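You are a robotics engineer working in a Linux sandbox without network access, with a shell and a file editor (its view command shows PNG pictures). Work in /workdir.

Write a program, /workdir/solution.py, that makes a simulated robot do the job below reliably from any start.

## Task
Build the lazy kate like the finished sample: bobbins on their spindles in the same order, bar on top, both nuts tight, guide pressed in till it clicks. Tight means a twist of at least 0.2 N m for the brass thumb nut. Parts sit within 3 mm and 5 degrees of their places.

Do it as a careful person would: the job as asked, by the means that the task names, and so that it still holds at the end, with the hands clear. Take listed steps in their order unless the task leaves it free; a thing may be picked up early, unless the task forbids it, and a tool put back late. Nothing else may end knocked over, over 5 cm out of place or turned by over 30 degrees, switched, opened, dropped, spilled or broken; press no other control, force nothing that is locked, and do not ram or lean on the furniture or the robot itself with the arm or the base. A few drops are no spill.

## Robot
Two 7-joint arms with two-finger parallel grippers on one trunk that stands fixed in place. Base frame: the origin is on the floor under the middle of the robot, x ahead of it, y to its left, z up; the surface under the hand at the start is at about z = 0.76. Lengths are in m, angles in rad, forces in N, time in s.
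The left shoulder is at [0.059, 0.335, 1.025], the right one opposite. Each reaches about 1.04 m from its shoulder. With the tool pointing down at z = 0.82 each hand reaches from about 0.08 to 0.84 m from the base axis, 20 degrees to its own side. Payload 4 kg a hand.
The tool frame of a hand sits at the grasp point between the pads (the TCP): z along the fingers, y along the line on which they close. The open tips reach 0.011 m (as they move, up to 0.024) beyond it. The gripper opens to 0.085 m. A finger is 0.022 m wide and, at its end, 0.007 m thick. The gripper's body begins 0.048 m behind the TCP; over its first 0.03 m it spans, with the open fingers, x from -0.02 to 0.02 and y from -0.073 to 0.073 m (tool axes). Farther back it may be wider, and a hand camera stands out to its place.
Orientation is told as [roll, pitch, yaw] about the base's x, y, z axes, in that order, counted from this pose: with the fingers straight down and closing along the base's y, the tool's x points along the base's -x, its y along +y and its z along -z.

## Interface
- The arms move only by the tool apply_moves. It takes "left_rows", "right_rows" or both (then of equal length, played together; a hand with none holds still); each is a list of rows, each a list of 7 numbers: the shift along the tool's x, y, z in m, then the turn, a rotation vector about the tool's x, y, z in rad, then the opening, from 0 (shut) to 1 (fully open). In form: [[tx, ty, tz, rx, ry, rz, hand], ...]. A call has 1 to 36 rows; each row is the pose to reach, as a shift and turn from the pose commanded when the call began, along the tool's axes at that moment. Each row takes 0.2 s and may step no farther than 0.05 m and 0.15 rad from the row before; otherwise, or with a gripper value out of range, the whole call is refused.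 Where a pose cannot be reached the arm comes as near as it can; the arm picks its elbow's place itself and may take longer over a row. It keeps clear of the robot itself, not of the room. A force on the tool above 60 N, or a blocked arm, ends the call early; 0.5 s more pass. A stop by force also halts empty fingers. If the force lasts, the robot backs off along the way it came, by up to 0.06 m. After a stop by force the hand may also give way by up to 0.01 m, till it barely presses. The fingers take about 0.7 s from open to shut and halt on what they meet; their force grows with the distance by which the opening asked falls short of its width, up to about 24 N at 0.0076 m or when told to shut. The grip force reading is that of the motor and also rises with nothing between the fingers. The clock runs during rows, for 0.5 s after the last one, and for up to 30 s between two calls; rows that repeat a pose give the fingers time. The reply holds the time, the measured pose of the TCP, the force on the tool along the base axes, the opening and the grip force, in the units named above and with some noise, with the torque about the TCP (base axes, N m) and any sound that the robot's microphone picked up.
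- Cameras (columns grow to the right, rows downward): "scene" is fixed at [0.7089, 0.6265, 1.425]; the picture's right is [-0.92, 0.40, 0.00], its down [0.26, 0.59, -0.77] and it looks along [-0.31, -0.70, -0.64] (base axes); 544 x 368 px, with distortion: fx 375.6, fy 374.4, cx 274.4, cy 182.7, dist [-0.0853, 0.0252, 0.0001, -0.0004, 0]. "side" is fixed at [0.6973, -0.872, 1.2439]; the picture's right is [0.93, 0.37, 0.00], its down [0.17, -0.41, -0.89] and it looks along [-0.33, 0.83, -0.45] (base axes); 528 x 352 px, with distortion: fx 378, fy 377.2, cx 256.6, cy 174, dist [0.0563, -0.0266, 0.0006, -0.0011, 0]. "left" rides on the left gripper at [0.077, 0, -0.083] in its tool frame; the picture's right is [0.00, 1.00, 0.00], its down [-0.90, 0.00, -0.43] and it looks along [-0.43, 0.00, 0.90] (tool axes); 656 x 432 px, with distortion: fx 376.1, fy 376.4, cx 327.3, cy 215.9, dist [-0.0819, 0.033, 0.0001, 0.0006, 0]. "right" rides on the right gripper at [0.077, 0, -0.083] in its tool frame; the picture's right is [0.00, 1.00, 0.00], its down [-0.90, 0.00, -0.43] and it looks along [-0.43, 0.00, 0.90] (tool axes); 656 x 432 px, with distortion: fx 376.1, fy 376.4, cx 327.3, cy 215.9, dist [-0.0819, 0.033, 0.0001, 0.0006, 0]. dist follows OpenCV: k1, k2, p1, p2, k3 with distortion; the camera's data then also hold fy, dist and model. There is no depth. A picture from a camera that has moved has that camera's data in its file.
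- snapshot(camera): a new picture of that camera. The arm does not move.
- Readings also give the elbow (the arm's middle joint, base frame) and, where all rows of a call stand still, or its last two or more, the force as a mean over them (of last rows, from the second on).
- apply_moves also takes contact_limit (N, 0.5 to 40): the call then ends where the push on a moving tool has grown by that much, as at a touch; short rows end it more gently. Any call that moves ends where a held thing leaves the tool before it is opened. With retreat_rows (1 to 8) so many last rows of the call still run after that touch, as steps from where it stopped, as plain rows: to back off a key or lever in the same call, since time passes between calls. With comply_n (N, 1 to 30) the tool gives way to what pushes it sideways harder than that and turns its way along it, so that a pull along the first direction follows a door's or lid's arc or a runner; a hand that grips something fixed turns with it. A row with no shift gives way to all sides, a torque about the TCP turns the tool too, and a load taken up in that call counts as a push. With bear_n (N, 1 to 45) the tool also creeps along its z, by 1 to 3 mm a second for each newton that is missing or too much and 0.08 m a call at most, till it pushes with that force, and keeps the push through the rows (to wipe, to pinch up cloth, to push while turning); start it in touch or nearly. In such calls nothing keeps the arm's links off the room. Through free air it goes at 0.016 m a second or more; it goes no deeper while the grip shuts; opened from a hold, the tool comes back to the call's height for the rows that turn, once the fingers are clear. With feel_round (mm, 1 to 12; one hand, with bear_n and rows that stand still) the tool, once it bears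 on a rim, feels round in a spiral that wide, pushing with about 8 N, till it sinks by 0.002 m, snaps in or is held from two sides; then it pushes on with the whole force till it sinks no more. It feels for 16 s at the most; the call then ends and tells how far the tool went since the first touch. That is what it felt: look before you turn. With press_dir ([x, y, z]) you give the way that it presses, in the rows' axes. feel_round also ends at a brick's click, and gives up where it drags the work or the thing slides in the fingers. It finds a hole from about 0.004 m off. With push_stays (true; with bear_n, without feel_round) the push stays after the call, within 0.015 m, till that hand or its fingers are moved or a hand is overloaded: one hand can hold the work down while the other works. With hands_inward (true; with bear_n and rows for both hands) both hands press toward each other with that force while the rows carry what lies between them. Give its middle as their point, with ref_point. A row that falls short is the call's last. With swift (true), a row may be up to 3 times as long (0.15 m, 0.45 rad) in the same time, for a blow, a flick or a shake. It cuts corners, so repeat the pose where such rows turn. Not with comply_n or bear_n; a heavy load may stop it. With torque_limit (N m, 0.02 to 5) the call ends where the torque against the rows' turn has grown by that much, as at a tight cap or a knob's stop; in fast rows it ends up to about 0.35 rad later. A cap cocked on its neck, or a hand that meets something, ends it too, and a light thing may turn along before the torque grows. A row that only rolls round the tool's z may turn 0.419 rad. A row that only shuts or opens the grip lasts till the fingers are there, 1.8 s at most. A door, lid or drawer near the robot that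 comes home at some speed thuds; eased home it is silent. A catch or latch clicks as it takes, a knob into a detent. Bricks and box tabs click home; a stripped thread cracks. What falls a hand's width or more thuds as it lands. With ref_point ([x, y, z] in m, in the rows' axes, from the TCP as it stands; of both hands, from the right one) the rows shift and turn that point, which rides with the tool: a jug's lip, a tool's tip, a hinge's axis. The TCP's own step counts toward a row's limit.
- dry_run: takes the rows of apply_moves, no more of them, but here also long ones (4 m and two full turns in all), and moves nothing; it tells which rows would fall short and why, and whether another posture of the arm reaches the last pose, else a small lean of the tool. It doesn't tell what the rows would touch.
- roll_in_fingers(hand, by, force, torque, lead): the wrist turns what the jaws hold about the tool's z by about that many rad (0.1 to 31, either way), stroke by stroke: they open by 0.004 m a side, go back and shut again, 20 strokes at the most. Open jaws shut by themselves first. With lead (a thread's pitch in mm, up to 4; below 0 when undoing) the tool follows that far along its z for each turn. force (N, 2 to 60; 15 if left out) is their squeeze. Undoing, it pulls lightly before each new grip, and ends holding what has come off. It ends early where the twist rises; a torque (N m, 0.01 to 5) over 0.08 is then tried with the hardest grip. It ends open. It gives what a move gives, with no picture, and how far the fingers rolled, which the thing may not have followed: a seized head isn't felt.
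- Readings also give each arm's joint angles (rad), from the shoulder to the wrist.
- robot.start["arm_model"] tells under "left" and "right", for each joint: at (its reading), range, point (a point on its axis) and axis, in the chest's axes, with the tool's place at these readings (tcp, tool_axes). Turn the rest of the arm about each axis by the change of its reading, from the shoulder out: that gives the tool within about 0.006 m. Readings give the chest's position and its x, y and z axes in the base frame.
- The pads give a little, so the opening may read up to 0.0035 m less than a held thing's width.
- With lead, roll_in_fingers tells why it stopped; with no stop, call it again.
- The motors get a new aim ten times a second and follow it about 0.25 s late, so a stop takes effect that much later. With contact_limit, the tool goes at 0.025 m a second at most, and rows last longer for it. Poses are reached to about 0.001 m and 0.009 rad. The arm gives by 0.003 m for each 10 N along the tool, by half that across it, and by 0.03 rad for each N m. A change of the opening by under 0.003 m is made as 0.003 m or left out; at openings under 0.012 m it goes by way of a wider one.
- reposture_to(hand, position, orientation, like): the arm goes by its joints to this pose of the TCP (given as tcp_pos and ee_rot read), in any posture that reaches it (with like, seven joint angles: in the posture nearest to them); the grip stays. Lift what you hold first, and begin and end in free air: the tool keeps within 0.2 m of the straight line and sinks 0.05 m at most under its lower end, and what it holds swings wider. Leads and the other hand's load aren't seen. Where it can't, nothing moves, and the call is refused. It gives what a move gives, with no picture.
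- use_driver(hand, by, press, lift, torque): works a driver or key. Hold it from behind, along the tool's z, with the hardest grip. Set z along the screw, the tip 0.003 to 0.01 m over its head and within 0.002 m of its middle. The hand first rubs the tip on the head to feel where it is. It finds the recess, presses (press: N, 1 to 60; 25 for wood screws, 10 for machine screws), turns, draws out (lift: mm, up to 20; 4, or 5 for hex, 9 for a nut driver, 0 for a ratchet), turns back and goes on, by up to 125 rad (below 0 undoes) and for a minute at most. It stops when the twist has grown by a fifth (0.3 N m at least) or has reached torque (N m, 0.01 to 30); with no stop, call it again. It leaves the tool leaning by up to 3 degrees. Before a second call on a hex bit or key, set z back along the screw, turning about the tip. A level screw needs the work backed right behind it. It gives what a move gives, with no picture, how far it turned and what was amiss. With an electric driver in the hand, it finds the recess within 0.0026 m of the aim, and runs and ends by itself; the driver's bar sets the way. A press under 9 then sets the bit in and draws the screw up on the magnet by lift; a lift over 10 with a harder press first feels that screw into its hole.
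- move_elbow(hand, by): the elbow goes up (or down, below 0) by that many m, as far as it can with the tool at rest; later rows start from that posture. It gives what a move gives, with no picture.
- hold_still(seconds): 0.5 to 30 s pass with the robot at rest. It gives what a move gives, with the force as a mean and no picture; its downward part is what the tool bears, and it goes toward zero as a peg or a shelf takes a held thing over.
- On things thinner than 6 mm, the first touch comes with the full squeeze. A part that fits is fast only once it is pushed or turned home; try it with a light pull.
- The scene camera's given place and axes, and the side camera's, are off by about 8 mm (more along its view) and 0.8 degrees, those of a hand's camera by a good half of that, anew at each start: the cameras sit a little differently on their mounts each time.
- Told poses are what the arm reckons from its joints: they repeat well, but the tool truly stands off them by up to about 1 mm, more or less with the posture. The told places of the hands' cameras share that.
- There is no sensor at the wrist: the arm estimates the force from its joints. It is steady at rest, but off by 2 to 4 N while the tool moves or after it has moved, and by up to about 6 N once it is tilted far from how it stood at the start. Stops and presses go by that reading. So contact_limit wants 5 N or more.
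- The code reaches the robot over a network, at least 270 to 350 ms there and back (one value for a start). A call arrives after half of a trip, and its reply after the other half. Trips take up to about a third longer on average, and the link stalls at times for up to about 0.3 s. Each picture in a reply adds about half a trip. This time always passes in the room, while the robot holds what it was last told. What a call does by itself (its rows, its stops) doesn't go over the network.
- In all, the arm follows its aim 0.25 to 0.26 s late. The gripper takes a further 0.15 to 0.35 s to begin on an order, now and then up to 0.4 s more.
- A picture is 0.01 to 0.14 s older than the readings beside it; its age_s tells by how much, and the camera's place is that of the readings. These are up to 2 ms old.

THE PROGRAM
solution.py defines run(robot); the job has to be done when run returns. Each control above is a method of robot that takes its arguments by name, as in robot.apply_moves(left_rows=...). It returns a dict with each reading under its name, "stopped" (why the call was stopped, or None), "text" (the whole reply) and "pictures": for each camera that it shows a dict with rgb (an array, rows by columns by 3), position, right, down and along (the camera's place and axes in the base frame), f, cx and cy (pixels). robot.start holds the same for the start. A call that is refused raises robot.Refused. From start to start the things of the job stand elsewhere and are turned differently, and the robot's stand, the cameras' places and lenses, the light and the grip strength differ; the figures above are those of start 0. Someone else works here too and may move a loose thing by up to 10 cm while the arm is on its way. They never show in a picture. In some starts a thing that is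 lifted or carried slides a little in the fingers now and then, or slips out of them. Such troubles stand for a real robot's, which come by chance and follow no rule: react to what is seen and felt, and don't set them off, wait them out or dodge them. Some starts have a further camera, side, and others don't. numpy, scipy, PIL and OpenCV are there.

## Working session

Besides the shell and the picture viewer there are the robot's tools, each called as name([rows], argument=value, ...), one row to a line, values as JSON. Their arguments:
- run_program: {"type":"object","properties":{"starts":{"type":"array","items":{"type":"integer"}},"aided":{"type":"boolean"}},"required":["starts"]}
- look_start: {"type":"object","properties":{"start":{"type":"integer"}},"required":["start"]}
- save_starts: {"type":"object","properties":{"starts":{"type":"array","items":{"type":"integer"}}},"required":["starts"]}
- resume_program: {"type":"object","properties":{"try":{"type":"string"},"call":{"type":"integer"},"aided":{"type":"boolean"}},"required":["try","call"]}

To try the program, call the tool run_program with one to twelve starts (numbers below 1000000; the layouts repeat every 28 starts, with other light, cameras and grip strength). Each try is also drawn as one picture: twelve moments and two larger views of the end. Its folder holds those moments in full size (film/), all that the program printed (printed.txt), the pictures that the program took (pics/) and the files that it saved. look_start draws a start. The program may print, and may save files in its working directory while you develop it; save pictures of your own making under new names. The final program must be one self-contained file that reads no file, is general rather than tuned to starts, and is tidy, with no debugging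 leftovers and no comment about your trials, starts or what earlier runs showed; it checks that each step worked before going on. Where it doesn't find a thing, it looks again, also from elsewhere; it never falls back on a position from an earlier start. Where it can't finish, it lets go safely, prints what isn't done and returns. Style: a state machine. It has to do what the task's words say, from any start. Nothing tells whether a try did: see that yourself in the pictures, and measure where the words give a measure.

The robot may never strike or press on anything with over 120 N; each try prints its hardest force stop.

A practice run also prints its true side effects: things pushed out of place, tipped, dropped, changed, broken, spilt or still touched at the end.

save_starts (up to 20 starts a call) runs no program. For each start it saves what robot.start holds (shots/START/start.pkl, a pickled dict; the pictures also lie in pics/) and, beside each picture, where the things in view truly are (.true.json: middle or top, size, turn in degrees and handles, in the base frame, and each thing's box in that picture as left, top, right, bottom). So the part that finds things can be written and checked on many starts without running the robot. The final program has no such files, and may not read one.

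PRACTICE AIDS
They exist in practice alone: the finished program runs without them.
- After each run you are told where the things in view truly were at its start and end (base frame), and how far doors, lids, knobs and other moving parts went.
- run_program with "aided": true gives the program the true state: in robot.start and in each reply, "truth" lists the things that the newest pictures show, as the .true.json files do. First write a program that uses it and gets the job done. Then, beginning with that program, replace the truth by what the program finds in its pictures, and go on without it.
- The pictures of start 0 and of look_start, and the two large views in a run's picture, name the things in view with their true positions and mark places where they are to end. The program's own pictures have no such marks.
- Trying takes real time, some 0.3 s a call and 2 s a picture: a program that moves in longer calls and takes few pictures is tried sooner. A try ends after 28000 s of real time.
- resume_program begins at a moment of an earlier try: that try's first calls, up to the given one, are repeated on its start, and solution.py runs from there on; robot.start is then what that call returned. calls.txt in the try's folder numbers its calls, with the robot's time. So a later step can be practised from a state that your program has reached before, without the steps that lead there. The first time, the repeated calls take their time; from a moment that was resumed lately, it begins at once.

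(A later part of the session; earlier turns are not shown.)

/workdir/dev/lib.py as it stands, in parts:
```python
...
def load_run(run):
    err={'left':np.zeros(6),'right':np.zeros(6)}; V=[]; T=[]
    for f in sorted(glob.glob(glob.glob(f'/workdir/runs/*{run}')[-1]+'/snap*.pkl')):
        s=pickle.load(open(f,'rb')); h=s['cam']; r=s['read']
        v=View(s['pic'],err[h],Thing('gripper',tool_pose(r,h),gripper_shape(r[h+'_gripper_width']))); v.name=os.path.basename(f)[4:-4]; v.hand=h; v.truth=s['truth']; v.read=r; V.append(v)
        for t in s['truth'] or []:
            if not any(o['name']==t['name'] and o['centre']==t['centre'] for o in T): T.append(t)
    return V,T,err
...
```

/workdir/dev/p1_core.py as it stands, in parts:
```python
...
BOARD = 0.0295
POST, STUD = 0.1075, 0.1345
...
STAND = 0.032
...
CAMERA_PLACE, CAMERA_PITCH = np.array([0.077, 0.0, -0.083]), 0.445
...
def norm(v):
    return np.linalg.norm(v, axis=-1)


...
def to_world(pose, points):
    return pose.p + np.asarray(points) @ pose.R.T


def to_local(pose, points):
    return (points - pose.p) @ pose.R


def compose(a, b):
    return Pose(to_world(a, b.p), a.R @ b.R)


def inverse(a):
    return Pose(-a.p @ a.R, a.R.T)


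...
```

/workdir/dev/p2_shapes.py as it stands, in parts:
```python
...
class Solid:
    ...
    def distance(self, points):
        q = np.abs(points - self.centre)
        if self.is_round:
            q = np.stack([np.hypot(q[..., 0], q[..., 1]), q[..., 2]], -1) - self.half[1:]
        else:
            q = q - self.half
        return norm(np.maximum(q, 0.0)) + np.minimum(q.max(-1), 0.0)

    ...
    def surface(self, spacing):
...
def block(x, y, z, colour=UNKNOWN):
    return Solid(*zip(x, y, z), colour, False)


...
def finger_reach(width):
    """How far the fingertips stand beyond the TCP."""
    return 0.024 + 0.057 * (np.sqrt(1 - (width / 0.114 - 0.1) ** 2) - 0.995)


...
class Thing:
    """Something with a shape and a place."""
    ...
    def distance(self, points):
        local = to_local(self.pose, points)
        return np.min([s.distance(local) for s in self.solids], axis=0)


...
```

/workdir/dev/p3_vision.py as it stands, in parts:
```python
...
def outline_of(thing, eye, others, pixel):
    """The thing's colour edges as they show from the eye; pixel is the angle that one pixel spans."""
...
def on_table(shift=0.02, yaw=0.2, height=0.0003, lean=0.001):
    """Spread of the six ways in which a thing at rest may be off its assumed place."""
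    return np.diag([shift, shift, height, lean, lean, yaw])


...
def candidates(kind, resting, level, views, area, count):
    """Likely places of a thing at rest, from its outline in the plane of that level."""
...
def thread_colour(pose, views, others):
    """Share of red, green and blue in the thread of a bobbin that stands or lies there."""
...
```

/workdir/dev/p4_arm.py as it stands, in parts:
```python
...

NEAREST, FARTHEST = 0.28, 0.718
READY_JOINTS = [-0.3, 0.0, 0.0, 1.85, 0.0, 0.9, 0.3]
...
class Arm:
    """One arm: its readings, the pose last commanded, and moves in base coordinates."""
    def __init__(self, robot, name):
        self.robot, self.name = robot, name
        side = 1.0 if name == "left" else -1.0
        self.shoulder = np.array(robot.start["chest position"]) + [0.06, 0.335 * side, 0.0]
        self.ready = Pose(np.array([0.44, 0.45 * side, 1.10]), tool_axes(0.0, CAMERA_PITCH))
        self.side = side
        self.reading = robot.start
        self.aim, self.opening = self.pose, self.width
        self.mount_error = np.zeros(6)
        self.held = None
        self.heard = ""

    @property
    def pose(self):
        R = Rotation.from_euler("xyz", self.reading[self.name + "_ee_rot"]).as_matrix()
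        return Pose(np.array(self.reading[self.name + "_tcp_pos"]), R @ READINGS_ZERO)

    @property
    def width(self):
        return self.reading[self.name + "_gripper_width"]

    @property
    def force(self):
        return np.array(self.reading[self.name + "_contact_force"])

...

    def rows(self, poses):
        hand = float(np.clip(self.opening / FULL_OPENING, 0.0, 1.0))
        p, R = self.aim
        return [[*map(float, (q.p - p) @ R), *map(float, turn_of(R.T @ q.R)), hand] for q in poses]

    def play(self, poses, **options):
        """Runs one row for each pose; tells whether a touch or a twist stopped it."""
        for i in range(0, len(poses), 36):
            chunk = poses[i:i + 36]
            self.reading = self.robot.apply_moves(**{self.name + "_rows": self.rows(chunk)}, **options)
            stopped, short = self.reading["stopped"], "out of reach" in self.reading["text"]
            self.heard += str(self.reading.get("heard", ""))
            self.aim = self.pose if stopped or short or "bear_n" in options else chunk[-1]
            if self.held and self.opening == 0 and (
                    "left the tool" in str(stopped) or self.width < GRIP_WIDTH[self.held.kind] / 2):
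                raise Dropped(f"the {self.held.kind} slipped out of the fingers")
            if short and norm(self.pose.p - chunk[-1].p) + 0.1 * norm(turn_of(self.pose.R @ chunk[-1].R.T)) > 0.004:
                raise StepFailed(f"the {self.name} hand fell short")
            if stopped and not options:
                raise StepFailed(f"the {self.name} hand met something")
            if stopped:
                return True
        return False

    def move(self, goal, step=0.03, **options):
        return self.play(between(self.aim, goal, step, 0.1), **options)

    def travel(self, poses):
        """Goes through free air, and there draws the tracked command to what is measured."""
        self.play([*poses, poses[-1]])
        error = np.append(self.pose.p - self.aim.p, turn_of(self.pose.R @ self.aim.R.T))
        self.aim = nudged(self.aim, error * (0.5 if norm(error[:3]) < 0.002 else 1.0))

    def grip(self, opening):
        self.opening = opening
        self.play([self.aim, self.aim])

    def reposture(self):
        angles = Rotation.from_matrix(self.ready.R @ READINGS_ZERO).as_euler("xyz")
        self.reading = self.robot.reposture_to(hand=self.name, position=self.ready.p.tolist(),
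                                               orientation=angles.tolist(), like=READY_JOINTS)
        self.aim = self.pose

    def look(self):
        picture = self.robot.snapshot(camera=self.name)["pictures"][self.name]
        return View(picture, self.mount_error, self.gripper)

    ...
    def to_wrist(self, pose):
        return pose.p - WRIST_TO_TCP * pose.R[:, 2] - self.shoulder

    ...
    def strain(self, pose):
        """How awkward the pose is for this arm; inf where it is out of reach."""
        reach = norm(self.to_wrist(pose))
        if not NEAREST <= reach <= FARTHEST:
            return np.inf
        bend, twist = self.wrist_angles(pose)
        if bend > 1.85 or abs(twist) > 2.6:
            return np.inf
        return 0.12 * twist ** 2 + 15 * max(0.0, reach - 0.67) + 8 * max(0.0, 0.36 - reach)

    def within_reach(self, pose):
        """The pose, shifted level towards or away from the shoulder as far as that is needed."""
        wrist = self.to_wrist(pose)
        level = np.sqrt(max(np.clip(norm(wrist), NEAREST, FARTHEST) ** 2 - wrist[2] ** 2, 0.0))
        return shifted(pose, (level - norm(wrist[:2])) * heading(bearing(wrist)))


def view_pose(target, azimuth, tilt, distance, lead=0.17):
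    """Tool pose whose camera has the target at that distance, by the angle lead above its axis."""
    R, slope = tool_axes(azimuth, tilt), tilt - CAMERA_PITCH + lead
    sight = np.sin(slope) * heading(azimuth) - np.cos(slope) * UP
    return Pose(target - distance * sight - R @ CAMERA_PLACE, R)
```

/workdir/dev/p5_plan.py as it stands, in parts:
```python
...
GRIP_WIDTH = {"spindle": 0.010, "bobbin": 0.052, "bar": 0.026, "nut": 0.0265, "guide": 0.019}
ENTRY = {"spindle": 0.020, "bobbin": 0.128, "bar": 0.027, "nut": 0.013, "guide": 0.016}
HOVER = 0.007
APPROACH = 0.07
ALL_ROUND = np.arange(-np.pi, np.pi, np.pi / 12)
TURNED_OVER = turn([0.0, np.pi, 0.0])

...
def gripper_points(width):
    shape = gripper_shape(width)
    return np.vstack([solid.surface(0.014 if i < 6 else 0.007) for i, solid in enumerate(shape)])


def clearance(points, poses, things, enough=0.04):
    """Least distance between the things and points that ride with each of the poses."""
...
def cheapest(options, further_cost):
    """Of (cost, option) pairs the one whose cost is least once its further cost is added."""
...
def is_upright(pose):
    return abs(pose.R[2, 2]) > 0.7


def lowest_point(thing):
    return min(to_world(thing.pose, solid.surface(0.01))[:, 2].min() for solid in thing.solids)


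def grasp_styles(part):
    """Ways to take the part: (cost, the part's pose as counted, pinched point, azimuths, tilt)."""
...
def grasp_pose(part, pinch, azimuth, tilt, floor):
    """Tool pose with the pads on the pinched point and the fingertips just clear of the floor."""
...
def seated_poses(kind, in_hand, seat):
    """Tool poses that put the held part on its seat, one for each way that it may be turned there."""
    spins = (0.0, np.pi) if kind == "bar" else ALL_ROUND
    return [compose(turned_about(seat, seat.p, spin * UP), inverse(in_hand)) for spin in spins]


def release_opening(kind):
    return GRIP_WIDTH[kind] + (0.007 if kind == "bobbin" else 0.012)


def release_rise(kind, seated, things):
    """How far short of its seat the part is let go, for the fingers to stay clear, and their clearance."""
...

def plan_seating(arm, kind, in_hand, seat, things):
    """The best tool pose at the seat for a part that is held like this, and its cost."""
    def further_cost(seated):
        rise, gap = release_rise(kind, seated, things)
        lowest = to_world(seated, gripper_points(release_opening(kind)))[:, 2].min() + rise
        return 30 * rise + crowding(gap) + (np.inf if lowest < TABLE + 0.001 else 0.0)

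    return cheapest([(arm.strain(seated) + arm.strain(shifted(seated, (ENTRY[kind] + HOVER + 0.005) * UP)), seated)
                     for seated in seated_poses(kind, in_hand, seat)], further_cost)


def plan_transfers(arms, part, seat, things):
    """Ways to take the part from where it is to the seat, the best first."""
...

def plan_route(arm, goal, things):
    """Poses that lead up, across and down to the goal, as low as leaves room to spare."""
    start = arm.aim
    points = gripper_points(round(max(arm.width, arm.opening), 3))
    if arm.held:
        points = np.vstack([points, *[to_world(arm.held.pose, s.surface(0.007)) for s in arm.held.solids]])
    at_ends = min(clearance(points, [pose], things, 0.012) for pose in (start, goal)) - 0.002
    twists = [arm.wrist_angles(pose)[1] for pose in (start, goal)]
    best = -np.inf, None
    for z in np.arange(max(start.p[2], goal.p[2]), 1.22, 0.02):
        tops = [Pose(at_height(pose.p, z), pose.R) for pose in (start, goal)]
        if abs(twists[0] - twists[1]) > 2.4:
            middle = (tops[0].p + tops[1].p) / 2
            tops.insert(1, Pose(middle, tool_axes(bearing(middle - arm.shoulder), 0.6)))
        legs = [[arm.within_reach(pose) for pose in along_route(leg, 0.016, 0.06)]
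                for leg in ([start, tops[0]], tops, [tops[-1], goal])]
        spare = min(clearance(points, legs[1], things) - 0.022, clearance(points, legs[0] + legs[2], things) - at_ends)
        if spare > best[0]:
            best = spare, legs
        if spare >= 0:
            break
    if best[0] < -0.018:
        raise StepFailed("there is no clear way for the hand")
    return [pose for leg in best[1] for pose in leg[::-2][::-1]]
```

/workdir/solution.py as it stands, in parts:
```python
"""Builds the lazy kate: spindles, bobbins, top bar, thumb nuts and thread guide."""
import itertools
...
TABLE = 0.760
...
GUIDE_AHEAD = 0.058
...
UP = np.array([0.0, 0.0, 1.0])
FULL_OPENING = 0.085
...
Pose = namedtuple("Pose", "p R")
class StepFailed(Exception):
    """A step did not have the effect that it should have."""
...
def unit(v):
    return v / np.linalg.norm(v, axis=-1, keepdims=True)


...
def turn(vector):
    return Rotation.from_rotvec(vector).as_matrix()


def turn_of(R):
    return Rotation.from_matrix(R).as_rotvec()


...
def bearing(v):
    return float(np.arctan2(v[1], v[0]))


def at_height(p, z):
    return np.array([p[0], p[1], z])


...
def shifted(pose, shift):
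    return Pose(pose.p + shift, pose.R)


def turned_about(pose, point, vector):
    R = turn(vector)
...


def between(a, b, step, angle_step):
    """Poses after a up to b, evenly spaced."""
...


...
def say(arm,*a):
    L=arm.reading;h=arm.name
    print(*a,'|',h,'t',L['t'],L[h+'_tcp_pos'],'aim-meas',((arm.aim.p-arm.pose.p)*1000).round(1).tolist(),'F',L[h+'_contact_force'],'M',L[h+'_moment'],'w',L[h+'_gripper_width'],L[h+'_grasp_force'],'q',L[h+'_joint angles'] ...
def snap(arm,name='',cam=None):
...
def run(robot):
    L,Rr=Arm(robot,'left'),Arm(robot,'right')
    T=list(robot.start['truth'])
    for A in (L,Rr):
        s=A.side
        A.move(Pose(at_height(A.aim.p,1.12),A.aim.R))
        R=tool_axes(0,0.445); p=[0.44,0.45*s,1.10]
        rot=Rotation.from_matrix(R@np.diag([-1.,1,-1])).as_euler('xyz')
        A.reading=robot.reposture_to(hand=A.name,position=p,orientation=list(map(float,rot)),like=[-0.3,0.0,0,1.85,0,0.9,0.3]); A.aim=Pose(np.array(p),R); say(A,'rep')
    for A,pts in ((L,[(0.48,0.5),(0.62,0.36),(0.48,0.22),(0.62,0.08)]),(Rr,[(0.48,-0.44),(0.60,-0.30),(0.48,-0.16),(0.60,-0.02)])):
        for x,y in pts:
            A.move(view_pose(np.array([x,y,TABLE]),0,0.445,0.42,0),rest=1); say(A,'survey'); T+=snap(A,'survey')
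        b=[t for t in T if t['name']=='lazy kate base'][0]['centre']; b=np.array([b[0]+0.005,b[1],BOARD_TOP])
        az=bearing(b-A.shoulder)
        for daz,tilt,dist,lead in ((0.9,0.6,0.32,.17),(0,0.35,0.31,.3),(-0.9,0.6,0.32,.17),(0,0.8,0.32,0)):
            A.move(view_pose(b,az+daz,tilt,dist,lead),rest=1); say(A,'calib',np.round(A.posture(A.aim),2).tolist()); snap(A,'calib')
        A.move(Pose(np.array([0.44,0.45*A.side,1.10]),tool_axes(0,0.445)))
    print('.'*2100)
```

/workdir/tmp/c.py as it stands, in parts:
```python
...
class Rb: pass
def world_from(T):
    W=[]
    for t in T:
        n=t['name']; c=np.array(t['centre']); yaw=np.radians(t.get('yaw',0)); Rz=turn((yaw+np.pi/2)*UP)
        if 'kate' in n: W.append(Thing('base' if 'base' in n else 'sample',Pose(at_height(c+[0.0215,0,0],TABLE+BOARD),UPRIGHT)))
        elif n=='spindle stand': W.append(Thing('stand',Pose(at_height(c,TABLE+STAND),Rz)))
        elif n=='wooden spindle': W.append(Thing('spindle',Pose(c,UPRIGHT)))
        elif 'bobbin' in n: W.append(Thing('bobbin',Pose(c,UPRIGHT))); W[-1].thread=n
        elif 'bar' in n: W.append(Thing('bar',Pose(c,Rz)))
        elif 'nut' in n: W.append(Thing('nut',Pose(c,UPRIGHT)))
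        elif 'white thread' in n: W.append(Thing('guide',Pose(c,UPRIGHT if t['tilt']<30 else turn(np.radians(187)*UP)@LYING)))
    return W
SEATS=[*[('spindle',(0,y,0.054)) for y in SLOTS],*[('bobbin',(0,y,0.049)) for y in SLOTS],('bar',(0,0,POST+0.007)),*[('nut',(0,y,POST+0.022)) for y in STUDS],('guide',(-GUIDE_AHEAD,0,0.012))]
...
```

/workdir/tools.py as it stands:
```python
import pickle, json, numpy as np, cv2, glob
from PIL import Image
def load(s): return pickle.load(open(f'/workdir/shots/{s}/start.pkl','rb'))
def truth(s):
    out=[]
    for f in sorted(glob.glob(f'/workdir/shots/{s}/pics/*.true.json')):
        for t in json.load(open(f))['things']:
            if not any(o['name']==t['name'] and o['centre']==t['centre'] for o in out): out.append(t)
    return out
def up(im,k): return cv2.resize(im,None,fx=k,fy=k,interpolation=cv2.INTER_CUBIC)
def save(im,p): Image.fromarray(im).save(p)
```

```bash
cd /workdir; cat > dev/p6_bench.py <<'E'
# ---------------------------------------------------------------- what stands where

Resting = namedtuple("Resting", "height outline_height axes freedom")
LOOSE_LYING = on_table(height=0.003, lean=0.03)
RESTINGS = {
    "base": [Resting(BOARD, BOARD, UPRIGHT, on_table())],
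    "sample": [Resting(BOARD, BOARD, UPRIGHT, on_table())],
    "stand": [Resting(STAND, STAND, UPRIGHT, on_table())],
    "bobbin": [Resting(0.049, 0.098, UPRIGHT, on_table()), Resting(0.026, 0.026, LYING, LOOSE_LYING)],
    "bar": [Resting(0.007, 0.014, UPRIGHT, on_table()), Resting(0.013, 0.026, LYING, LOOSE_LYING)],
    "spindle": [Resting(0.080, 0.153, UPRIGHT, on_table(height=0.001, lean=0.02)),
                Resting(0.005, 0.005, LYING, LOOSE_LYING)],
    "nut": [Resting(0.008, 0.016, UPRIGHT, on_table())],
    "guide": [Resting(0.028, 0.056, UPRIGHT, on_table(height=0.01, lean=0.05)),
              Resting(0.0095, 0.0095, LYING, LOOSE_LYING)],
}
LEAST_SHARE = {"base": 0.35, "sample": 0.35, "stand": 0.35, "bobbin": 0.45, "bar": 0.45, "spindle": 0.35,
               "nut": 0.45, "guide": 0.4}


class Seat:
    """A place on the base and the part that belongs there."""

    def __init__(self, name, kind, place):
        self.name, self.kind, self.place = name, kind, Pose(np.array(place, float), UPRIGHT)
        self.thread = None
        self.filled = False
        self.fast = kind not in ("nut", "guide")
        self.setbacks = 0


def overlaps(thing, others):
    points = np.vstack([to_world(thing.pose, solid.surface(0.01)) for solid in thing.solids])
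    depth = 0.02 if thing.kind == "guide" else 0.004
    return any(other.distance(points).min() < -(depth if other.kind == "stand" else 0.004)
               or norm(other.pose.p - thing.pose.p) < 0.008
               for other in others if (thing.kind, other.kind) != ("spindle", "stand"))


def search(kind, wanted, views, known, area, hints=(), floors=(TABLE,)):
    """Up to the wanted number of things of this kind that the views bear out."""
    found = []
    for floor, resting in itertools.product(floors, RESTINGS[kind]):
        if len(found) >= wanted:
            break
        poses = candidates(kind, Pose((floor + resting.height) * UP, resting.axes), floor + resting.outline_height,
                           views, area, wanted + 7)
        fits = [fit(Thing(kind, pose), views, known + found, resting.freedom) for pose in [*hints, *poses]]
        hints = ()
        for result in sorted(fits, key=lambda result: -result.share):
            thing = Thing(kind, result.pose)
            if (len(found) < wanted and result.share > LEAST_SHARE[kind] and result.witnesses >= min(2, len(views))
                    and not overlaps(thing, known + found)):
                found.append(thing)
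    return found


class Bench:
    """What is known of the things on the table."""

    def __init__(self):
        self.base = None
        self.fixtures, self.loose = [], []
        sides = ("right", "middle", "left")
        self.seats = [*[Seat(f"{side} spindle", "spindle", (0, y, 0.054)) for side, y in zip(sides, SLOTS)],
                      *[Seat(f"{side} bobbin", "bobbin", (0, y, 0.049)) for side, y in zip(sides, SLOTS)],
                      Seat("top bar", "bar", (0, 0, POST + 0.007)),
                      *[Seat(f"{side} nut", "nut", (0, y, POST + 0.022)) for side, y in zip(sides[::2], STUDS)],
                      Seat("thread guide", "guide", (-GUIDE_AHEAD, 0, 0.012))]

    def pose_of(self, seat):
        return compose(self.base.pose, seat.place)

    def things(self, without=None):
        built = [Thing(seat.kind, self.pose_of(seat)) for seat in self.seats if seat.filled and seat is not without]
        return [thing for thing in [self.base, *self.fixtures, *self.loose, *built] if thing and thing is not without]

    def open_seats(self, kind):
        return [seat for seat in self.seats if seat.kind == kind and not seat.filled]

    def fit_base(self, views, extras, freedom, reaches=(8, 4, 2, 2)):
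        return fit(self.base, views, self.things(self.base) + extras, freedom, reaches)

    def find_base(self, views):
        if self.base:
            result = self.fit_base(views, [], on_table())
            if result.share > 0.5:
                self.base.pose = result.pose
                return
        found = search("base", 1, views, [], WORK_AREA)
        if not found:
            raise StepFailed("the base was not found")
        self.base = found[0]

    def take_stock(self, views):
        """Finds the sample, the spindle stand and every part that is not on the base yet."""
        self.fixtures, self.loose = [], []
        area = ((WORK_AREA[0][0], self.base.pose.p[0] + 0.16), WORK_AREA[1])
        for kind in ("sample", "stand"):
            self.fixtures += search(kind, 1, views, self.things(), area)
        for kind in ("bobbin", "bar", "spindle", "nut", "guide"):
            holes = [compose(stand.pose, Pose(np.array([0, y, 0.048]), UPRIGHT))
                     for stand in self.fixtures if (stand.kind, kind) == ("stand", "spindle") for y in STAND_SLOTS]
            self.loose += search(kind, len(self.open_seats(kind)), views, self.things(), area, holes,
                                 (TABLE, TABLE + BOARD))
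        for part in self.loose:
            if part.kind == "bobbin":
                part.thread = thread_colour(part.pose, views, self.things(part))
        for seat, sample in itertools.product(self.open_seats("bobbin"), self.fixtures):
            if sample.kind == "sample" and seat.thread is None:
                rest = Thing("sample", sample.pose, sample.solids[:-len(SLOTS)])
                beside = [Thing("bobbin", compose(sample.pose, other.place))
                          for other in self.seats if other.kind == "bobbin" and other is not seat]
                seat.thread = thread_colour(compose(sample.pose, seat.place), views,
                                            self.things(sample) + [rest] + beside)

    def parts_for(self, seat):
        """The loose parts that would do for the seat; a bobbin has to match the sample's."""
        parts = [part for part in self.loose if part.kind == seat.kind]
        if seat.kind != "bobbin":
            return parts
        seats = [other for other in self.seats if other.kind == "bobbin"]
        if any(other.thread is None for other in seats):
            return []
        return [part for part in parts if part.thread is not None
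                and min(seats, key=lambda other: norm(other.thread - part.thread)) is seat]


# ---------------------------------------------------------------- parts in the hand

def between_pads(kind, in_hand):
    """The pose in the hand once the pads have centred and squared the part."""
    axis = in_hand.R[:, 1 if kind == "bar" else 2]
    return Pose(in_hand.p * [1, 0, 1], turn(np.cross(axis, unit(axis * [1, 0, 1]))) @ in_hand.R)


def pad_point(tool, kind):
    return to_world(tool, [0.0, 0.0, finger_reach(GRIP_WIDTH[kind]) - 0.015])


def in_fingers(tool, part):
    """Spread of the ways in which a held part may be off: it can slide and swing between the pads."""
    shifts, turns = tool.R * [0.003, 0.0005, 0.003], tool.R * [0.01, 0.06, 0.01]
    lever = part.pose.p - pad_point(tool, part.kind)
    return np.block([[shifts, np.cross(turns.T, lever).T], [np.zeros((3, 3)), turns]])


def doubt(part, freedom, eyes, others):
    """How far off the part's lower end may be after a fit from these eyes."""
    pixel, known = 1 / 376, np.eye(freedom.shape[1])
    for eye in eyes:
        outline = outline_of(part, eye, others, pixel)
        points = to_world(part.pose, outline.points)
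        effect = np.hstack([outline.outward, np.cross(points - part.pose.p, outline.outward)]) @ freedom
        effect /= 3 * pixel * norm(points - eye)[:, None]
        known += effect.T @ effect
    end = freedom[:3] + np.cross(freedom[3:].T, (lowest_point(part) - part.pose.p[2]) * UP).T
    return np.sqrt(np.trace(end @ np.linalg.solve(known, end.T)))


def plan_watch(observer, tool, part, target, things):
    """The pose from which the free hand best sees the part in the other hand."""
    freedom, points = in_fingers(tool, part), gripper_points(FULL_OPENING)

    def further_cost(pose):
        if clearance(points, [pose], things + [part]) < 0.035:
            return np.inf
        eyes = [to_world(hand, CAMERA_PLACE) for hand in (tool, pose)]
        return 2000 * doubt(part, freedom, eyes, things)

    poses = [view_pose(target, azimuth, tilt, distance) for azimuth in ALL_ROUND
             for tilt in (0.7, 0.95, 1.2) for distance in (0.28, 0.34)]
    return cheapest([(observer.strain(pose), pose) for pose in poses], further_cost)[1]


def fit_held(part, tool, views, others):
    """Fits the held part, if need be from starts at which it has slid or swung in the fingers."""
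    best = fit(part, views, others, in_fingers(tool, part), (8, 4, 2, 2))
    if best.share < 0.6:
        pivot = pad_point(tool, part.kind)
        for drop, swing in itertools.product((0.0, 0.006, 0.013, -0.006), (0.0, 0.12, -0.12, 0.28, -0.28)):
            start = part.at(shifted(turned_about(part.pose, pivot, swing * tool.R[:, 1]), -drop * UP))
            result = fit(start, views, others, in_fingers(tool, start), (8, 4, 2, 2))
            if result.share > best.share + 0.04:
                best = result
    return best


E
cat > dev/p7_task.py <<'E'
# ---------------------------------------------------------------- the job

THREAD_PITCH, NUT_TRAVEL = 0.001, 0.006
TIGHTENING_TORQUE, PRESSING_FORCE = 0.35, 30
LEAST_DEPTH = {"spindle": 0.006, "bobbin": 0.012, "bar": 0.011, "nut": 0.004, "guide": 0.006}
MOST_SETBACKS = 6


class Builder:
    """The state machine: each state is a method that returns the next one."""

    def __init__(self, robot):
        self.robot = robot
        self.arms = [Arm(robot, "left"), Arm(robot, "right")]
        self.bench = Bench()
        self.surveys = 0
        self.uncalibrated = list(self.arms)
        self.seat = self.bench.seats[0]
        self.part = self.plan = None
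        self.arm = self.arms[0]

    def run(self):
        state = self.get_ready
        while state:
            try:
                state = state()
            except (StepFailed, self.robot.Refused) as trouble:
                print(f"{self.seat.name}: {trouble}")
                self.seat.setbacks += 1
                state = None if self.seat.setbacks > MOST_SETBACKS + 2 else self.recover
        undone = [seat.name for seat in self.bench.seats if not (seat.filled and seat.fast)]
        print("Not done: " + ", ".join(undone) if undone else "The lazy kate is built.")

    # -------- helpers

    def other(self, arm):
        return self.arms[1 - self.arms.index(arm)]

    def obstacles(self, arm, without=None):
        other = self.other(arm)
        return self.bench.things(without) + [other.gripper] + ([other.load] if other.held else [])

    def go(self, arm, goal):
        if norm(goal.p - arm.aim.p) + norm(turn_of(goal.R @ arm.aim.R.T)) > 0.005:
            arm.travel(plan_route(arm, goal, self.obstacles(arm)))

    def park(self, arm):
        if norm(arm.ready.p - arm.aim.p) > 0.02:
            self.go(arm, arm.ready)

    def look_from(self, arm, poses):
        self.park(self.other(arm))
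        arm.opening = FULL_OPENING
        views = []
        for pose in poses:
            if np.isfinite(arm.strain(pose)):
                self.go(arm, pose)
                views.append(arm.look())
        return views

    def look_round_base(self, arm):
        middle = self.bench.base.pose.p - [0.016, 0.0, 0.0]
        ahead = bearing(middle - arm.shoulder)
        angles = ((0.9, 0.6, 0.17), (0.0, 0.35, 0.3), (-0.9, 0.6, 0.17), (0.0, 0.8, 0.0))
        return self.look_from(arm, [arm.within_reach(view_pose(middle, ahead + aside, tilt, 0.32, lead), 0.01)
                                    for aside, tilt, lead in angles])

    def look_with_both(self):
        """Views of the working hand and the watching hand, both tied to where the former sees the base."""
        arm, observer, bench = self.arm, self.other(self.arm), self.bench
        own, side = arm.look(), observer.look()
        hands = [arm.gripper] + ([arm.load] if arm.held else [])
        seen_aside = bench.fit_base([side], hands, on_table(0.005, 0.03, 0.002, 0.004), (12, 6, 3, 2))
        seen = bench.fit_base([own], hands[1:], on_table(0.003, 0.015), (10, 5, 3, 2))
        if max(seen.share, seen_aside.share) < 0.45:
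            raise StepFailed("the base is not where it was")
        if seen.share > 0.45:
            bench.base.pose = seen.pose
        if seen_aside.share > 0.45:
            side.told = compose(compose(bench.base.pose, inverse(seen_aside.pose)), side.told)
        return [own, side]

    # -------- states

    def get_ready(self):
        for arm in self.arms:
            arm.move(Pose(at_height(arm.aim.p, max(1.12, arm.aim.p[2])), arm.aim.R))
            arm.reposture()
        return self.survey

    def survey(self):
        bench, views = self.bench, []
        middle = bench.base.pose.p[0] - 0.09 if bench.base else 0.595
        zigzag, aside = 0.065 * (-1) ** self.surveys, 0.05 * (self.surveys % 3 - 1) * (self.surveys > 0)
        self.surveys += 1
        for arm in self.arms:
            stops = [np.array([middle - zigzag * (-1) ** i, 0.03 + aside + arm.side * y, TABLE])
                     for i, y in enumerate((0.47, 0.33, 0.19, 0.05))]
            views += self.look_from(arm, [view_pose(stop, 0.0, CAMERA_PITCH, 0.42, 0.0) for stop in stops])
        bench.find_base(views)
        for arm in self.uncalibrated[::-1]:
            close = self.look_round_base(arm)
            pose, share = calibrate(arm.mount_error, bench.base, close)
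            if share < 0.55:
                arm.mount_error[:] = 0.0
                raise StepFailed(f"the {arm.name} camera could not be tied to the base")
            bench.base.pose = pose
            self.uncalibrated.remove(arm)
            views += close
        bench.take_stock(views)
        return self.choose

    def choose(self):
        bench = self.bench
        unfinished = [seat for seat in bench.seats if not (seat.filled and seat.fast)]
        if not unfinished:
            return self.finish
        self.seat = unfinished[0]
        if self.seat.filled:
            return self.fasten
        parts = bench.parts_for(self.seat)
        if not parts:
            raise StepFailed("the part was not found")
        plans = [(plan, part) for part in parts
                 for plan in plan_transfers(self.arms, part, bench.pose_of(self.seat), bench.things())]
        if not plans:
            raise StepFailed("the part cannot be reached")
        self.plan, self.part = min(plans, key=lambda pair: pair[0].cost)
        self.arm = self.plan.arm
        return self.pick

    def pick(self):
        arm, plan, part = self.arm, self.plan, self.part
        self.park(self.other(arm))
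        arm.opening = plan.opening
        self.go(arm, shifted(plan.grasp, APPROACH * UP))
        is_round = part.kind != "bar" and is_upright(part.pose)
        freedom = on_table(0.003, 0.001 if is_round else 0.03, 0.0005, 0.003)
        result = fit(part, [arm.look()], self.bench.things(part), freedom, (10, 5, 3, 2))
        if result.share < 0.35:
            raise StepFailed("the part is not where it was")
        change = compose(result.pose, inverse(part.pose))
        grasp, part.pose = compose(change, plan.grasp), result.pose
        self.plan = plan._replace(grasp=grasp, part_pose=compose(change, plan.part_pose))
        arm.settle(shifted(grasp, APPROACH * UP), grasp.p)
        if arm.move(grasp, 0.01, contact_limit=8) and norm(arm.pose.p - grasp.p) > 0.003:
            raise StepFailed("the fingers met something on the way down")
        arm.grip(0.0)
        if not -0.005 < arm.width - GRIP_WIDTH[part.kind] < 0.004:
            raise StepFailed("the fingers did not close on the part")
        arm.held = Thing(part.kind, between_pads(part.kind, compose(inverse(arm.pose), self.plan.part_pose)))
        self.bench.loose.remove(part)
        arm.play([shifted(arm.aim, z * UP) for z in (0.003, 0.01, 0.02, 0.03, 0.045)])
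        return self.carry

    def seated_pose(self):
        """Where the working hand has to be for the held part to sit on its seat."""
        arm, bench = self.arm, self.bench
        seated = plan_seating(arm, arm.held.kind, arm.held.pose, bench.pose_of(self.seat), bench.things(), arm.aim)[1]
        if seated is None:
            raise StepFailed("the part cannot be seated as it is held")
        return seated

    def carry(self):
        arm, observer, kind = self.arm, self.other(self.arm), self.seat.kind
        self.go(arm, shifted(self.seated_pose(), (ENTRY[kind] + HOVER + 0.008) * UP))
        target = (arm.load.pose.p + self.bench.pose_of(self.seat).p) / 2
        watch = plan_watch(observer, arm.pose, arm.load, target, self.bench.things() + [arm.gripper])
        if watch:
            observer.opening = FULL_OPENING
            self.go(observer, watch)
        return self.line_up

    def line_up(self):
        arm, kind = self.arm, self.seat.kind
        for _ in range(4):
            views = self.look_with_both()
            result = fit_held(arm.load, arm.pose, views, self.bench.things() + [arm.gripper])
            if result.share > 0.35:
                arm.held.pose = compose(inverse(arm.pose), result.pose)
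            hover = shifted(self.seated_pose(), (ENTRY[kind] + HOVER) * UP)
            end = at_height(arm.load.pose.p, lowest_point(arm.load))
            error = to_world(hover, to_local(arm.pose, end)) - end
            arm.settle(hover, end + error)
            if norm(error[:2]) < 0.002:
                break
        self.plan = self.plan._replace(seated=shifted(hover, -(ENTRY[kind] + HOVER) * UP))
        return self.insert

    def insert(self):
        arm, kind, seated = self.arm, self.seat.kind, self.plan.seated
        rise = release_rise(kind, seated, self.bench.things())[0] + (NUT_TRAVEL - 0.002 if kind == "nut" else 0.0)
        hover = arm.aim
        arm.move(shifted(seated, rise * UP), 0.004, contact_limit=7)
        depth = ENTRY[kind] - (arm.pose.p[2] - seated.p[2])
        if depth < LEAST_DEPTH[kind]:
            arm.move(hover, 0.004)
            self.seat.setbacks += 0.5
            if self.seat.setbacks > MOST_SETBACKS:
                raise StepFailed("the part does not go on")
            return self.line_up
        return self.press if kind == "guide" else self.release

    def press(self):
        arm = self.arm
        arm.heard = ""
        arm.play([arm.aim] * 15, bear_n=PRESSING_FORCE, press_dir=(-UP @ arm.aim.R).tolist())
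        self.seat.fast = "snap" in arm.heard or "click" in arm.heard
        return self.release

    def release(self):
        arm = self.arm
        arm.held = None
        arm.grip(release_opening(self.seat.kind))
        arm.travel(between(arm.aim, arm.within_reach(shifted(arm.aim, 0.06 * UP)), 0.012, 0.1))
        return self.check

    def check(self):
        bench, seat = self.bench, self.seat
        views = self.look_with_both()
        place = shifted(bench.pose_of(seat), NUT_TRAVEL * (seat.kind == "nut") * UP)
        result = fit(Thing(seat.kind, place), views, bench.things() + [self.arm.gripper],
                     on_table(0.002, 0.01, 0.003, 0.02), (8, 4, 2, 2))
        if result.share < 0.35 or norm(result.pose.p - place.p) > 0.004:
            raise StepFailed("the part does not sit in its place")
        seat.filled = True
        return self.choose

    def fasten(self):
        if self.seat.kind != "nut":
            raise StepFailed("the guide has not clicked")
        bench, seat = self.bench, self.seat
        nut = Thing("nut", bench.pose_of(seat))
        self.arm, stroke = max([(arm, plan_stroke(arm, nut, bench.things(seat))) for arm in self.arms],
                               key=lambda pair: len(pair[1]))
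        arm, height, stops = self.arm, NUT_TRAVEL, 0
        if len(stroke) < 3:
            raise StepFailed("there is no room to turn the nut")
        self.park(self.other(arm))
        arm.opening = release_opening("nut")
        self.go(arm, shifted(stroke[0], 0.04 * UP))
        arm.settle(shifted(stroke[0], (height + 0.02) * UP), nut.pose.p)
        arm.move(shifted(stroke[0], height * UP), 0.01)
        turned = 0.0
        while stops < 2:
            if turned > 2.5 * 2 * np.pi * NUT_TRAVEL / THREAD_PITCH:
                raise StepFailed("the nut does not get tight")
            arm.grip(0.0)
            if not -0.005 < arm.width - GRIP_WIDTH["nut"] < 0.004:
                raise StepFailed("the fingers did not close on the nut")
            heights = np.maximum(height - np.arange(len(stroke)) * STROKE_STEP * THREAD_PITCH / (2 * np.pi), 0.0)
            before = arm.pose
            stopped = arm.play([shifted(pose, z * UP) for pose, z in zip(stroke, heights)][1:],
                               torque_limit=TIGHTENING_TORQUE)
            angle = norm(turn_of(arm.pose.R @ before.R.T))
            done = min(len(stroke) - 1, int(round(angle / STROKE_STEP)))
            turned, height = turned + angle, heights[done]
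            stops = stops + 1 if stopped else 0
            arm.grip(release_opening("nut"))
            if stops < 2:
                arm.travel([shifted(pose, height * UP) for pose in stroke[done::-1]])
        arm.travel(between(arm.aim, arm.within_reach(shifted(arm.aim, 0.06 * UP)), 0.012, 0.1))
        seat.fast = True
        return self.choose

    def recover(self):
        for arm in self.arms:
            arm.aim = arm.pose
            if arm.held and arm.width > GRIP_WIDTH[arm.held.kind] / 2:
                self.go(arm, shifted(self.plan.grasp, APPROACH * UP))
                arm.move(compose(self.plan.part_pose, inverse(arm.held.pose)), 0.005, contact_limit=7)
            arm.held = None
            if arm.opening == 0:
                arm.grip(min(FULL_OPENING, arm.width + 0.012))
            if arm.aim.p[2] < 1.0:
                arm.travel(between(arm.aim, arm.within_reach(shifted(arm.aim, 0.08 * UP)), 0.012, 0.1))
        return self.survey if self.seat.setbacks <= MOST_SETBACKS else self.finish

    def finish(self):
        for arm in self.arms:
            self.park(arm)
        return None


def run(robot):
    Builder(robot).run()
E
python - <<'E'
import re
p='/workdir/dev/p4_arm.py'; s=open(p).read()
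s=s.replace('''    def rows(self, poses):''','''    @property
    def load(self):
        return self.held.at(compose(self.pose, self.held.pose))

    def rows(self, poses):''')
s=s.replace('''    def grip(self, opening):''','''    def settle(self, goal, point):
        """Goes to the goal and corrects until the point, which rides with the tool, stands right."""
        for _ in range(4):
            self.travel(between(self.aim, goal, 0.01, 0.05))
            if norm((to_world(self.pose, to_local(goal, point)) - point)[:2]) < 0.0004:
                break

    def grip(self, opening):''')
s=s.replace('''    def within_reach(self, pose):''','''    def within_reach(self, pose, margin=0.0):''')
s=s.replace('np.clip(norm(wrist), NEAREST, FARTHEST)','np.clip(norm(wrist), NEAREST + margin, FARTHEST - margin)')
open(p,'w').write(s)
p='/workdir/dev/p5_plan.py'; s=open(p).read()
s=s.replace('''    """Tool poses that put the held part on its seat, one for each way that it may be turned there."""
    spins = (0.0, np.pi) if kind == "bar" else ALL_ROUND
    return [compose(turned_about(seat, seat.p, spin * UP), inverse(in_hand)) for spin in spins]
''','''    """(cost, tool pose) for each way that the held part may be turned on its seat; the bar may lean a little."""
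    if kind != "bar":
        return [(0.0, compose(turned_about(seat, seat.p, spin * UP), inverse(in_hand))) for spin in ALL_ROUND]
    underside = seat.p - 0.007 * UP
    return [(40 * abs(lean), turned_about(compose(turned_about(seat, seat.p, spin * UP), inverse(in_hand)),
                                          underside, lean * seat.R[:, 1]))
            for spin in (0.0, np.pi) for lean in (0.0, 0.025, -0.025, 0.05, -0.05, 0.075, -0.075)]
''')
s=s.replace('''def plan_seating(arm, kind, in_hand, seat, things):
    """The best tool pose at the seat for a part that is held like this, and its cost."""
''','''def plan_seating(arm, kind, in_hand, seat, things, present=None):
    """The cost and the best tool pose at the seat for a part held like this, with little turn from the present."""
    def first_cost(seated):
        change = norm(turn_of(seated.R @ present.R.T)) if present else 0.0
        return arm.strain(seated) + arm.strain(shifted(seated, (ENTRY[kind] + HOVER) * UP)) + 0.5 * (change > 0.15)

''')
s=s.replace('''    return cheapest([(arm.strain(seated) + arm.strain(shifted(seated, (ENTRY[kind] + HOVER + 0.005) * UP)), seated)
                     for seated in seated_poses(kind, in_hand, seat)], further_cost)
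''','''    return cheapest([(cost + first_cost(seated), seated) for cost, seated in seated_poses(kind, in_hand, seat)],
                    further_cost)
''')
s=s.replace('''def plan_route(arm''','''def plan_stroke(arm, nut, things):
    """The longest run of tool poses, clockwise round the nut, in which the hand can turn it."""
    points, floor = gripper_points(release_opening("nut")), lowest_point(nut)
    ahead, best = bearing(nut.pose.p - arm.shoulder), []
    for tilt in (0.25, 0.35, 0.45, 0.55):
        poses = [grasp_pose(nut, nut.pose.p + 0.002 * UP, ahead + aside, tilt, floor)
                 for aside in np.arange(1.4, -1.41, -STROKE_STEP)]
        free = [arm.strain(shifted(pose, 0.04 * UP)) < 1.0 and clearance(points, [pose], things) > 0.0015
                for pose in poses]
        for is_free, group in itertools.groupby(zip(free, poses), key=lambda pair: pair[0]):
            stroke = [pose for _, pose in group]
            if is_free and len(stroke) > len(best) + 1:
                best = stroke
    return best


def plan_route(arm''')
s=s.replace('APPROACH = 0.07\n','APPROACH = 0.07\nSTROKE_STEP = 0.14\n')
open(p,'w').write(s)
E
cat > dev/z_log.py <<'E'


# ================================================================ development logging (not in the final file)
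import pickle, time, traceback
np.set_printoptions(precision=4, suppress=True, linewidth=220)
DEV = dict(n=0, truth={}, b=None, t=0.0, calls=0)
LOGF = open('log.txt', 'w')


def log(*a):
    print('[%d %.0fs]' % (DEV['calls'], DEV['t']), *a, file=LOGF); LOGF.flush()


def mm(v):
    return '(' + ','.join('%.1f' % x for x in np.asarray(v) * 1000) + ')'


NAMES = dict(base='lazy kate base', sample='finished sample', stand='spindle stand', spindle='wooden spindle', bobbin='bobbin', bar='top bar', nut='thumb nut', guide='thread guide')


def true_of(kind, p, T=None):
    c = [t for t in (T if T is not None else DEV.get('last') or []) if NAMES[kind] in t['name']]
    return min(c, key=lambda t: norm(np.array(t['centre']) - p)) if c else None


def vs(thing, T=None):
    t = true_of(thing.kind, thing.pose.p, T)
    if not t: return 'no truth'
    p = thing.pose.p
    if thing.kind in ('base', 'sample'): p = at_height(to_world(thing.pose, [-0.0215, 0, 0]), t['centre'][2])
    if thing.kind == 'stand': p = p - 0.016 * UP
    return 'err%s tilt %s/%.1f' % (mm(p - t['centre']), t.get('tilt'), np.degrees(np.arccos(min(1, abs(thing.pose.R[2, 2])))))


class Spy:
    def __init__(self, robot): self._r = robot
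    def __getattr__(self, name):
        f = getattr(self._r, name)
        if name in ('start', 'Refused'): return f
        def call(**kw):
            out = f(**kw); DEV['calls'] += 1; DEV['t'] = out.get('t', DEV['t'])
            if name == 'snapshot':
                DEV['last'] = out.get('truth'); DEV['pic'] = out['pictures'][kw['camera']]
                DEV.setdefault('all', []).extend(out.get('truth') or [])
            elif name != 'dry_run':
                h = 'left' if 'left_rows' in kw or kw.get('hand') == 'left' else 'right'
                opts = {k: v for k, v in kw.items() if 'rows' not in k and k not in ('position', 'orientation', 'like', 'press_dir')}
                if out['stopped'] or out.get('heard') or 'out of reach' in out['text'] or 'torque_limit' in kw or 'bear_n' in kw or DEV.get('verbose'):
                    log('   call', h, opts, 'p', out[h + '_tcp_pos'], 'F', out[h + '_contact_force'], 'M', out[h + '_moment'], 'w', out[h + '_gripper_width'], str(out['stopped'])[:50], out.get('heard') or '', 'SHORT' if 'out of reach' in out['text'] else '')
            return out
        return call


_look = Arm.look
def look(self):
    v = _look(self); b = DEV['b']
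    things = [(t.kind, tuple(t.pose)) for t in b.bench.things()]
    pickle.dump(dict(pic=dict(DEV['pic']), cam=self.name, truth=DEV['last'], read={k: x for k, x in self.reading.items() if k != 'pictures'}, err=self.mount_error.copy(), things=things,
                     arms={a.name: (tuple(a.pose), a.width, a.held and (a.held.kind, tuple(a.held.pose))) for a in b.arms}), open('snap%03d_%s_%s.pkl' % (DEV['n'], self.name, DEV['state']), 'wb'))
    v.n = DEV['n']; DEV['n'] += 1
    return v
Arm.look = look

_fit = fit
def fit(thing, views, others, freedom, reaches=(5, 3, 2)):
    r = _fit(thing, views, others, freedom, reaches)
    if DEV['state'] != 'survey' and not DEV.get('quiet'):
        log('   fit', thing.kind, [v.n for v in views], 'share %.2f n%d' % (r.share, r.points), 'moved', mm(r.pose.p - thing.pose.p), vs(thing.at(r.pose), DEV.get('all', [])[::-1][:25]))
    return r

_fit_held = fit_held
def fit_held(part, tool, views, others):
    DEV['quiet'] = True; r = _fit_held(part, tool, views, others); DEV['quiet'] = False
    log('   held', part.kind, [v.n for v in views], 'share %.2f n%d' % (r.share, r.points), 'moved', mm((r.pose.p - part.pose.p)), 'rot', (turn_of(r.pose.R @ part.pose.R.T) @ tool.R).round(3).tolist(), vs(part.at(r.pose)))
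    return r

_calibrate = calibrate
def calibrate(e, base, views):
    r = _calibrate(e, base, views); log('   calib', len(views), 'share %.2f' % r[1], e, vs(base.at(r[0]), DEV.get('all', [])[::-1])); return r


def wrap_state(name):
    f = getattr(Builder, name)
    def g(self):
        DEV['state'] = name; DEV['b'] = self; t0 = time.process_time()
        if name == 'survey': DEV['all'] = []
        log(name.upper(), self.seat.name)
        try:
            nxt = f(self)
        except (StepFailed, self.robot.Refused) as e:
            log('!! FAILED', name, repr(e)[:200]); raise
        if name == 'survey':
            for t in self.bench.things(): log('   ', t.kind, t.pose.p, vs(t, DEV['all'][::-1]), '' if t.thread is None else t.thread.round(2))
            log('    wanted', [s.thread.round(2).tolist() for s in self.bench.seats if s.thread is not None])
        if name == 'choose' and nxt == self.pick:
            p = self.plan; log('   plan', self.seat.name, p.arm.name, 'cost %.1f' % p.cost, 'from', self.part.pose.p, 'tilt %.2f az %.2f -> %.2f' % (np.arcsin(p.grasp.R[2, 0]), bearing(p.grasp.R[:, 0]), bearing(p.seated.R[:, 0])))
        if name == 'pick': log('   width', self.arm.width, self.arm.reading[self.arm.name + '_grasp_force'])
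        if name == 'insert': log('   left %.1f' % (1000 * (self.arm.pose.p[2] - self.plan.seated.p[2])), 'F', self.arm.force)
        if time.process_time() - t0 > 12: log('   cpu %.0f' % (time.process_time() - t0))
        return nxt
    setattr(Builder, name, g)
for _n in STATES: wrap_state(_n)


def run(robot):
    DEV['state'] = ''
    try:
        b = Builder(Spy(robot)); DEV['b'] = b
        if 'prepare' in globals(): prepare(b)
        b.run()
        log('END', [s.name for s in b.bench.seats if not (s.filled and s.fast)])
    except Exception:
        log(traceback.format_exc())
    print('.' * 2100)
E
cat > dev/build.sh <<'E'
#!/bin/bash
# build.sh [final] [extra file]
cd /workdir
cat dev/p[1-9]_*.py > solution.py
if [ "$1" != final ]; then
  echo; echo "STATES = $(sed -n '/# -------- states/,/^def run/p' dev/p7_task.py | grep -oP '^    def \K\w+' | grep -v seated_pose | python -c 'import sys; print(sys.stdin.read().split())')" >> solution.py
  cat dev/z_log.py $2 >> solution.py
fi
python -m py_compile solution.py && wc -l solution.py
E
chmod +x dev/build.sh; dev/build.sh; grep STATES solution.py; (timeout 550 python tmp/c.py 1 2>&1 | head -2)
```

```text
1411 solution.py
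STATES = ['get_ready', 'survey', 'choose', 'pick', 'carry', 'line_up', 'insert', 'press', 'release', 'check', 'fasten', 'recover', 'finish']
for _n in STATES: wrap_state(_n)
114 spi l c0.6 t0.50 g17/14 | spi l c0.2 t0.50 g17/29 | spi l c0.8 t0.50 g40/6 | bob l c2.4 t0.62 g28/5 r30 | bob l c1.9 t0.50 g40/10 r45 | bob l c2.1 t0.50 g40/8 r45 | bar NONE | nut r c1.5 t0.50 g31/4 | nut l c1.3 t0.35 g21/4 | gui l c0.8 t0.50 g39/6 11
117 spi l c0.3 t0.50 g15/14 | spi l c0.1 t0.50 g17/29 | spi l c0.6 t0.50 g40/14 | bob l c1.1 t0.50 g33/4 | bob l c1.0 t0.35 g40/15 r15 | bob r c1.3 t0.62 g40/10 r15 | bar l c1.4 t0.55 g8/13 | nut r c1.0 t0.35 g33/5 | nut l c0.9 t0.35 g22/7 | gui l c1.1 t0.50 g40/6 14
```

```bash
cd /workdir; cat > tmp/d.py <<'E'
exec(open('/workdir/tmp/c.py').read().split("if __name__")[0])
V,T,err=load_run('013_start114'); W=world_from(T); rb=Rb(); rb.start=load(0); arms=[Arm(rb,'left'),Arm(rb,'right')]
base=[t for t in W if t.kind=='base'][0]
bar=[t for t in W if t.kind=='bar'][0]
seat=compose(base.pose,Pose(np.array([0,0,POST+.007]),UPRIGHT))
O=[t for t in W if t.kind in('base','sample','stand','guide','nut')]+[Thing(k,compose(base.pose,Pose(np.array(l),UPRIGHT))) for k,l in SEATS[:6]]
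for arm in arms:
  for cost,pp,pinch,az,tilt in grasp_styles(bar):
    g=grasp_pose(bar,pinch,az[0],tilt,TABLE)
    if not np.isfinite(arm.strain(g)): continue
    ih=compose(inverse(g),pp)
    S=[(round(c,1),round(float(norm(arm.to_wrist(shifted(s,.034*UP)))),3),round(float(release_rise('bar',s,O)[1]),3)) for c,s in seated_poses('bar',ih,seat) if norm(arm.to_wrist(shifted(s,.034*UP)))<0.725]
    if S: print(arm.name,round(az[0],2),tilt,cost,round(arm.strain(shifted(g,.07*UP)),2),round(clearance(gripper_points(.046),[g],O),3),S)
E
python tmp/d.py; wc -l dev/p*.py
```

```text
left -1.29 0.95 0.9749999999999999 0.02 0.04 [(2.0, 0.725, 0.004), (3.0, 0.719, 0.004)]
left -1.29 0.95 1.383 0.02 0.04 [(2.0, 0.724, 0.015), (3.0, 0.719, 0.014)]
left -1.29 0.95 1.383 0.01 0.04 [(3.0, 0.722, 0.013)]
left -1.29 0.75 1.395 0.02 0.04 [(3.0, 0.724, 0.011)]
left -1.29 0.95 1.6949999999999998 0.03 0.04 [(2.0, 0.724, 0.011), (3.0, 0.719, 0.011)]
left -1.29 0.95 1.6949999999999998 0.03 0.036 [(3.0, 0.725, 0.011)]
right 1.85 0.95 1.383 0.62 0.012 [(3.0, 0.723, 0.014)]
right 1.85 0.95 1.6949999999999998 inf 0.007 [(3.0, 0.721, 0.005)]
right -1.29 0.95 1.383 0.25 0.04 [(3.0, 0.723, 0.014)]
right -1.29 0.95 1.6949999999999998 0.26 0.04 [(3.0, 0.721, 0.005)]
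  113 dev/p1_core.py
  161 dev/p2_shapes.py
  209 dev/p3_vision.py
  146 dev/p4_arm.py
  193 dev/p5_plan.py
  188 dev/p6_bench.py
  286 dev/p7_task.py
 1296 total
```

```bash
cd /workdir; sed -i 's/NEAREST, FARTHEST = 0.28, 0.718/NEAREST, FARTHEST = 0.28, 0.727/; s/15 \* max(0.0, reach - 0.67) + 8/15 * max(0.0, reach - 0.67) + 100 * max(0.0, reach - 0.71) + 8/' dev/p4_arm.py; sed -i 's/    def within_reach(self, pose, margin=0.0):/    def within_reach(self, pose, margin=0.0):/' dev/p4_arm.py; dev/build.sh
```

```text
1411 solution.py
```

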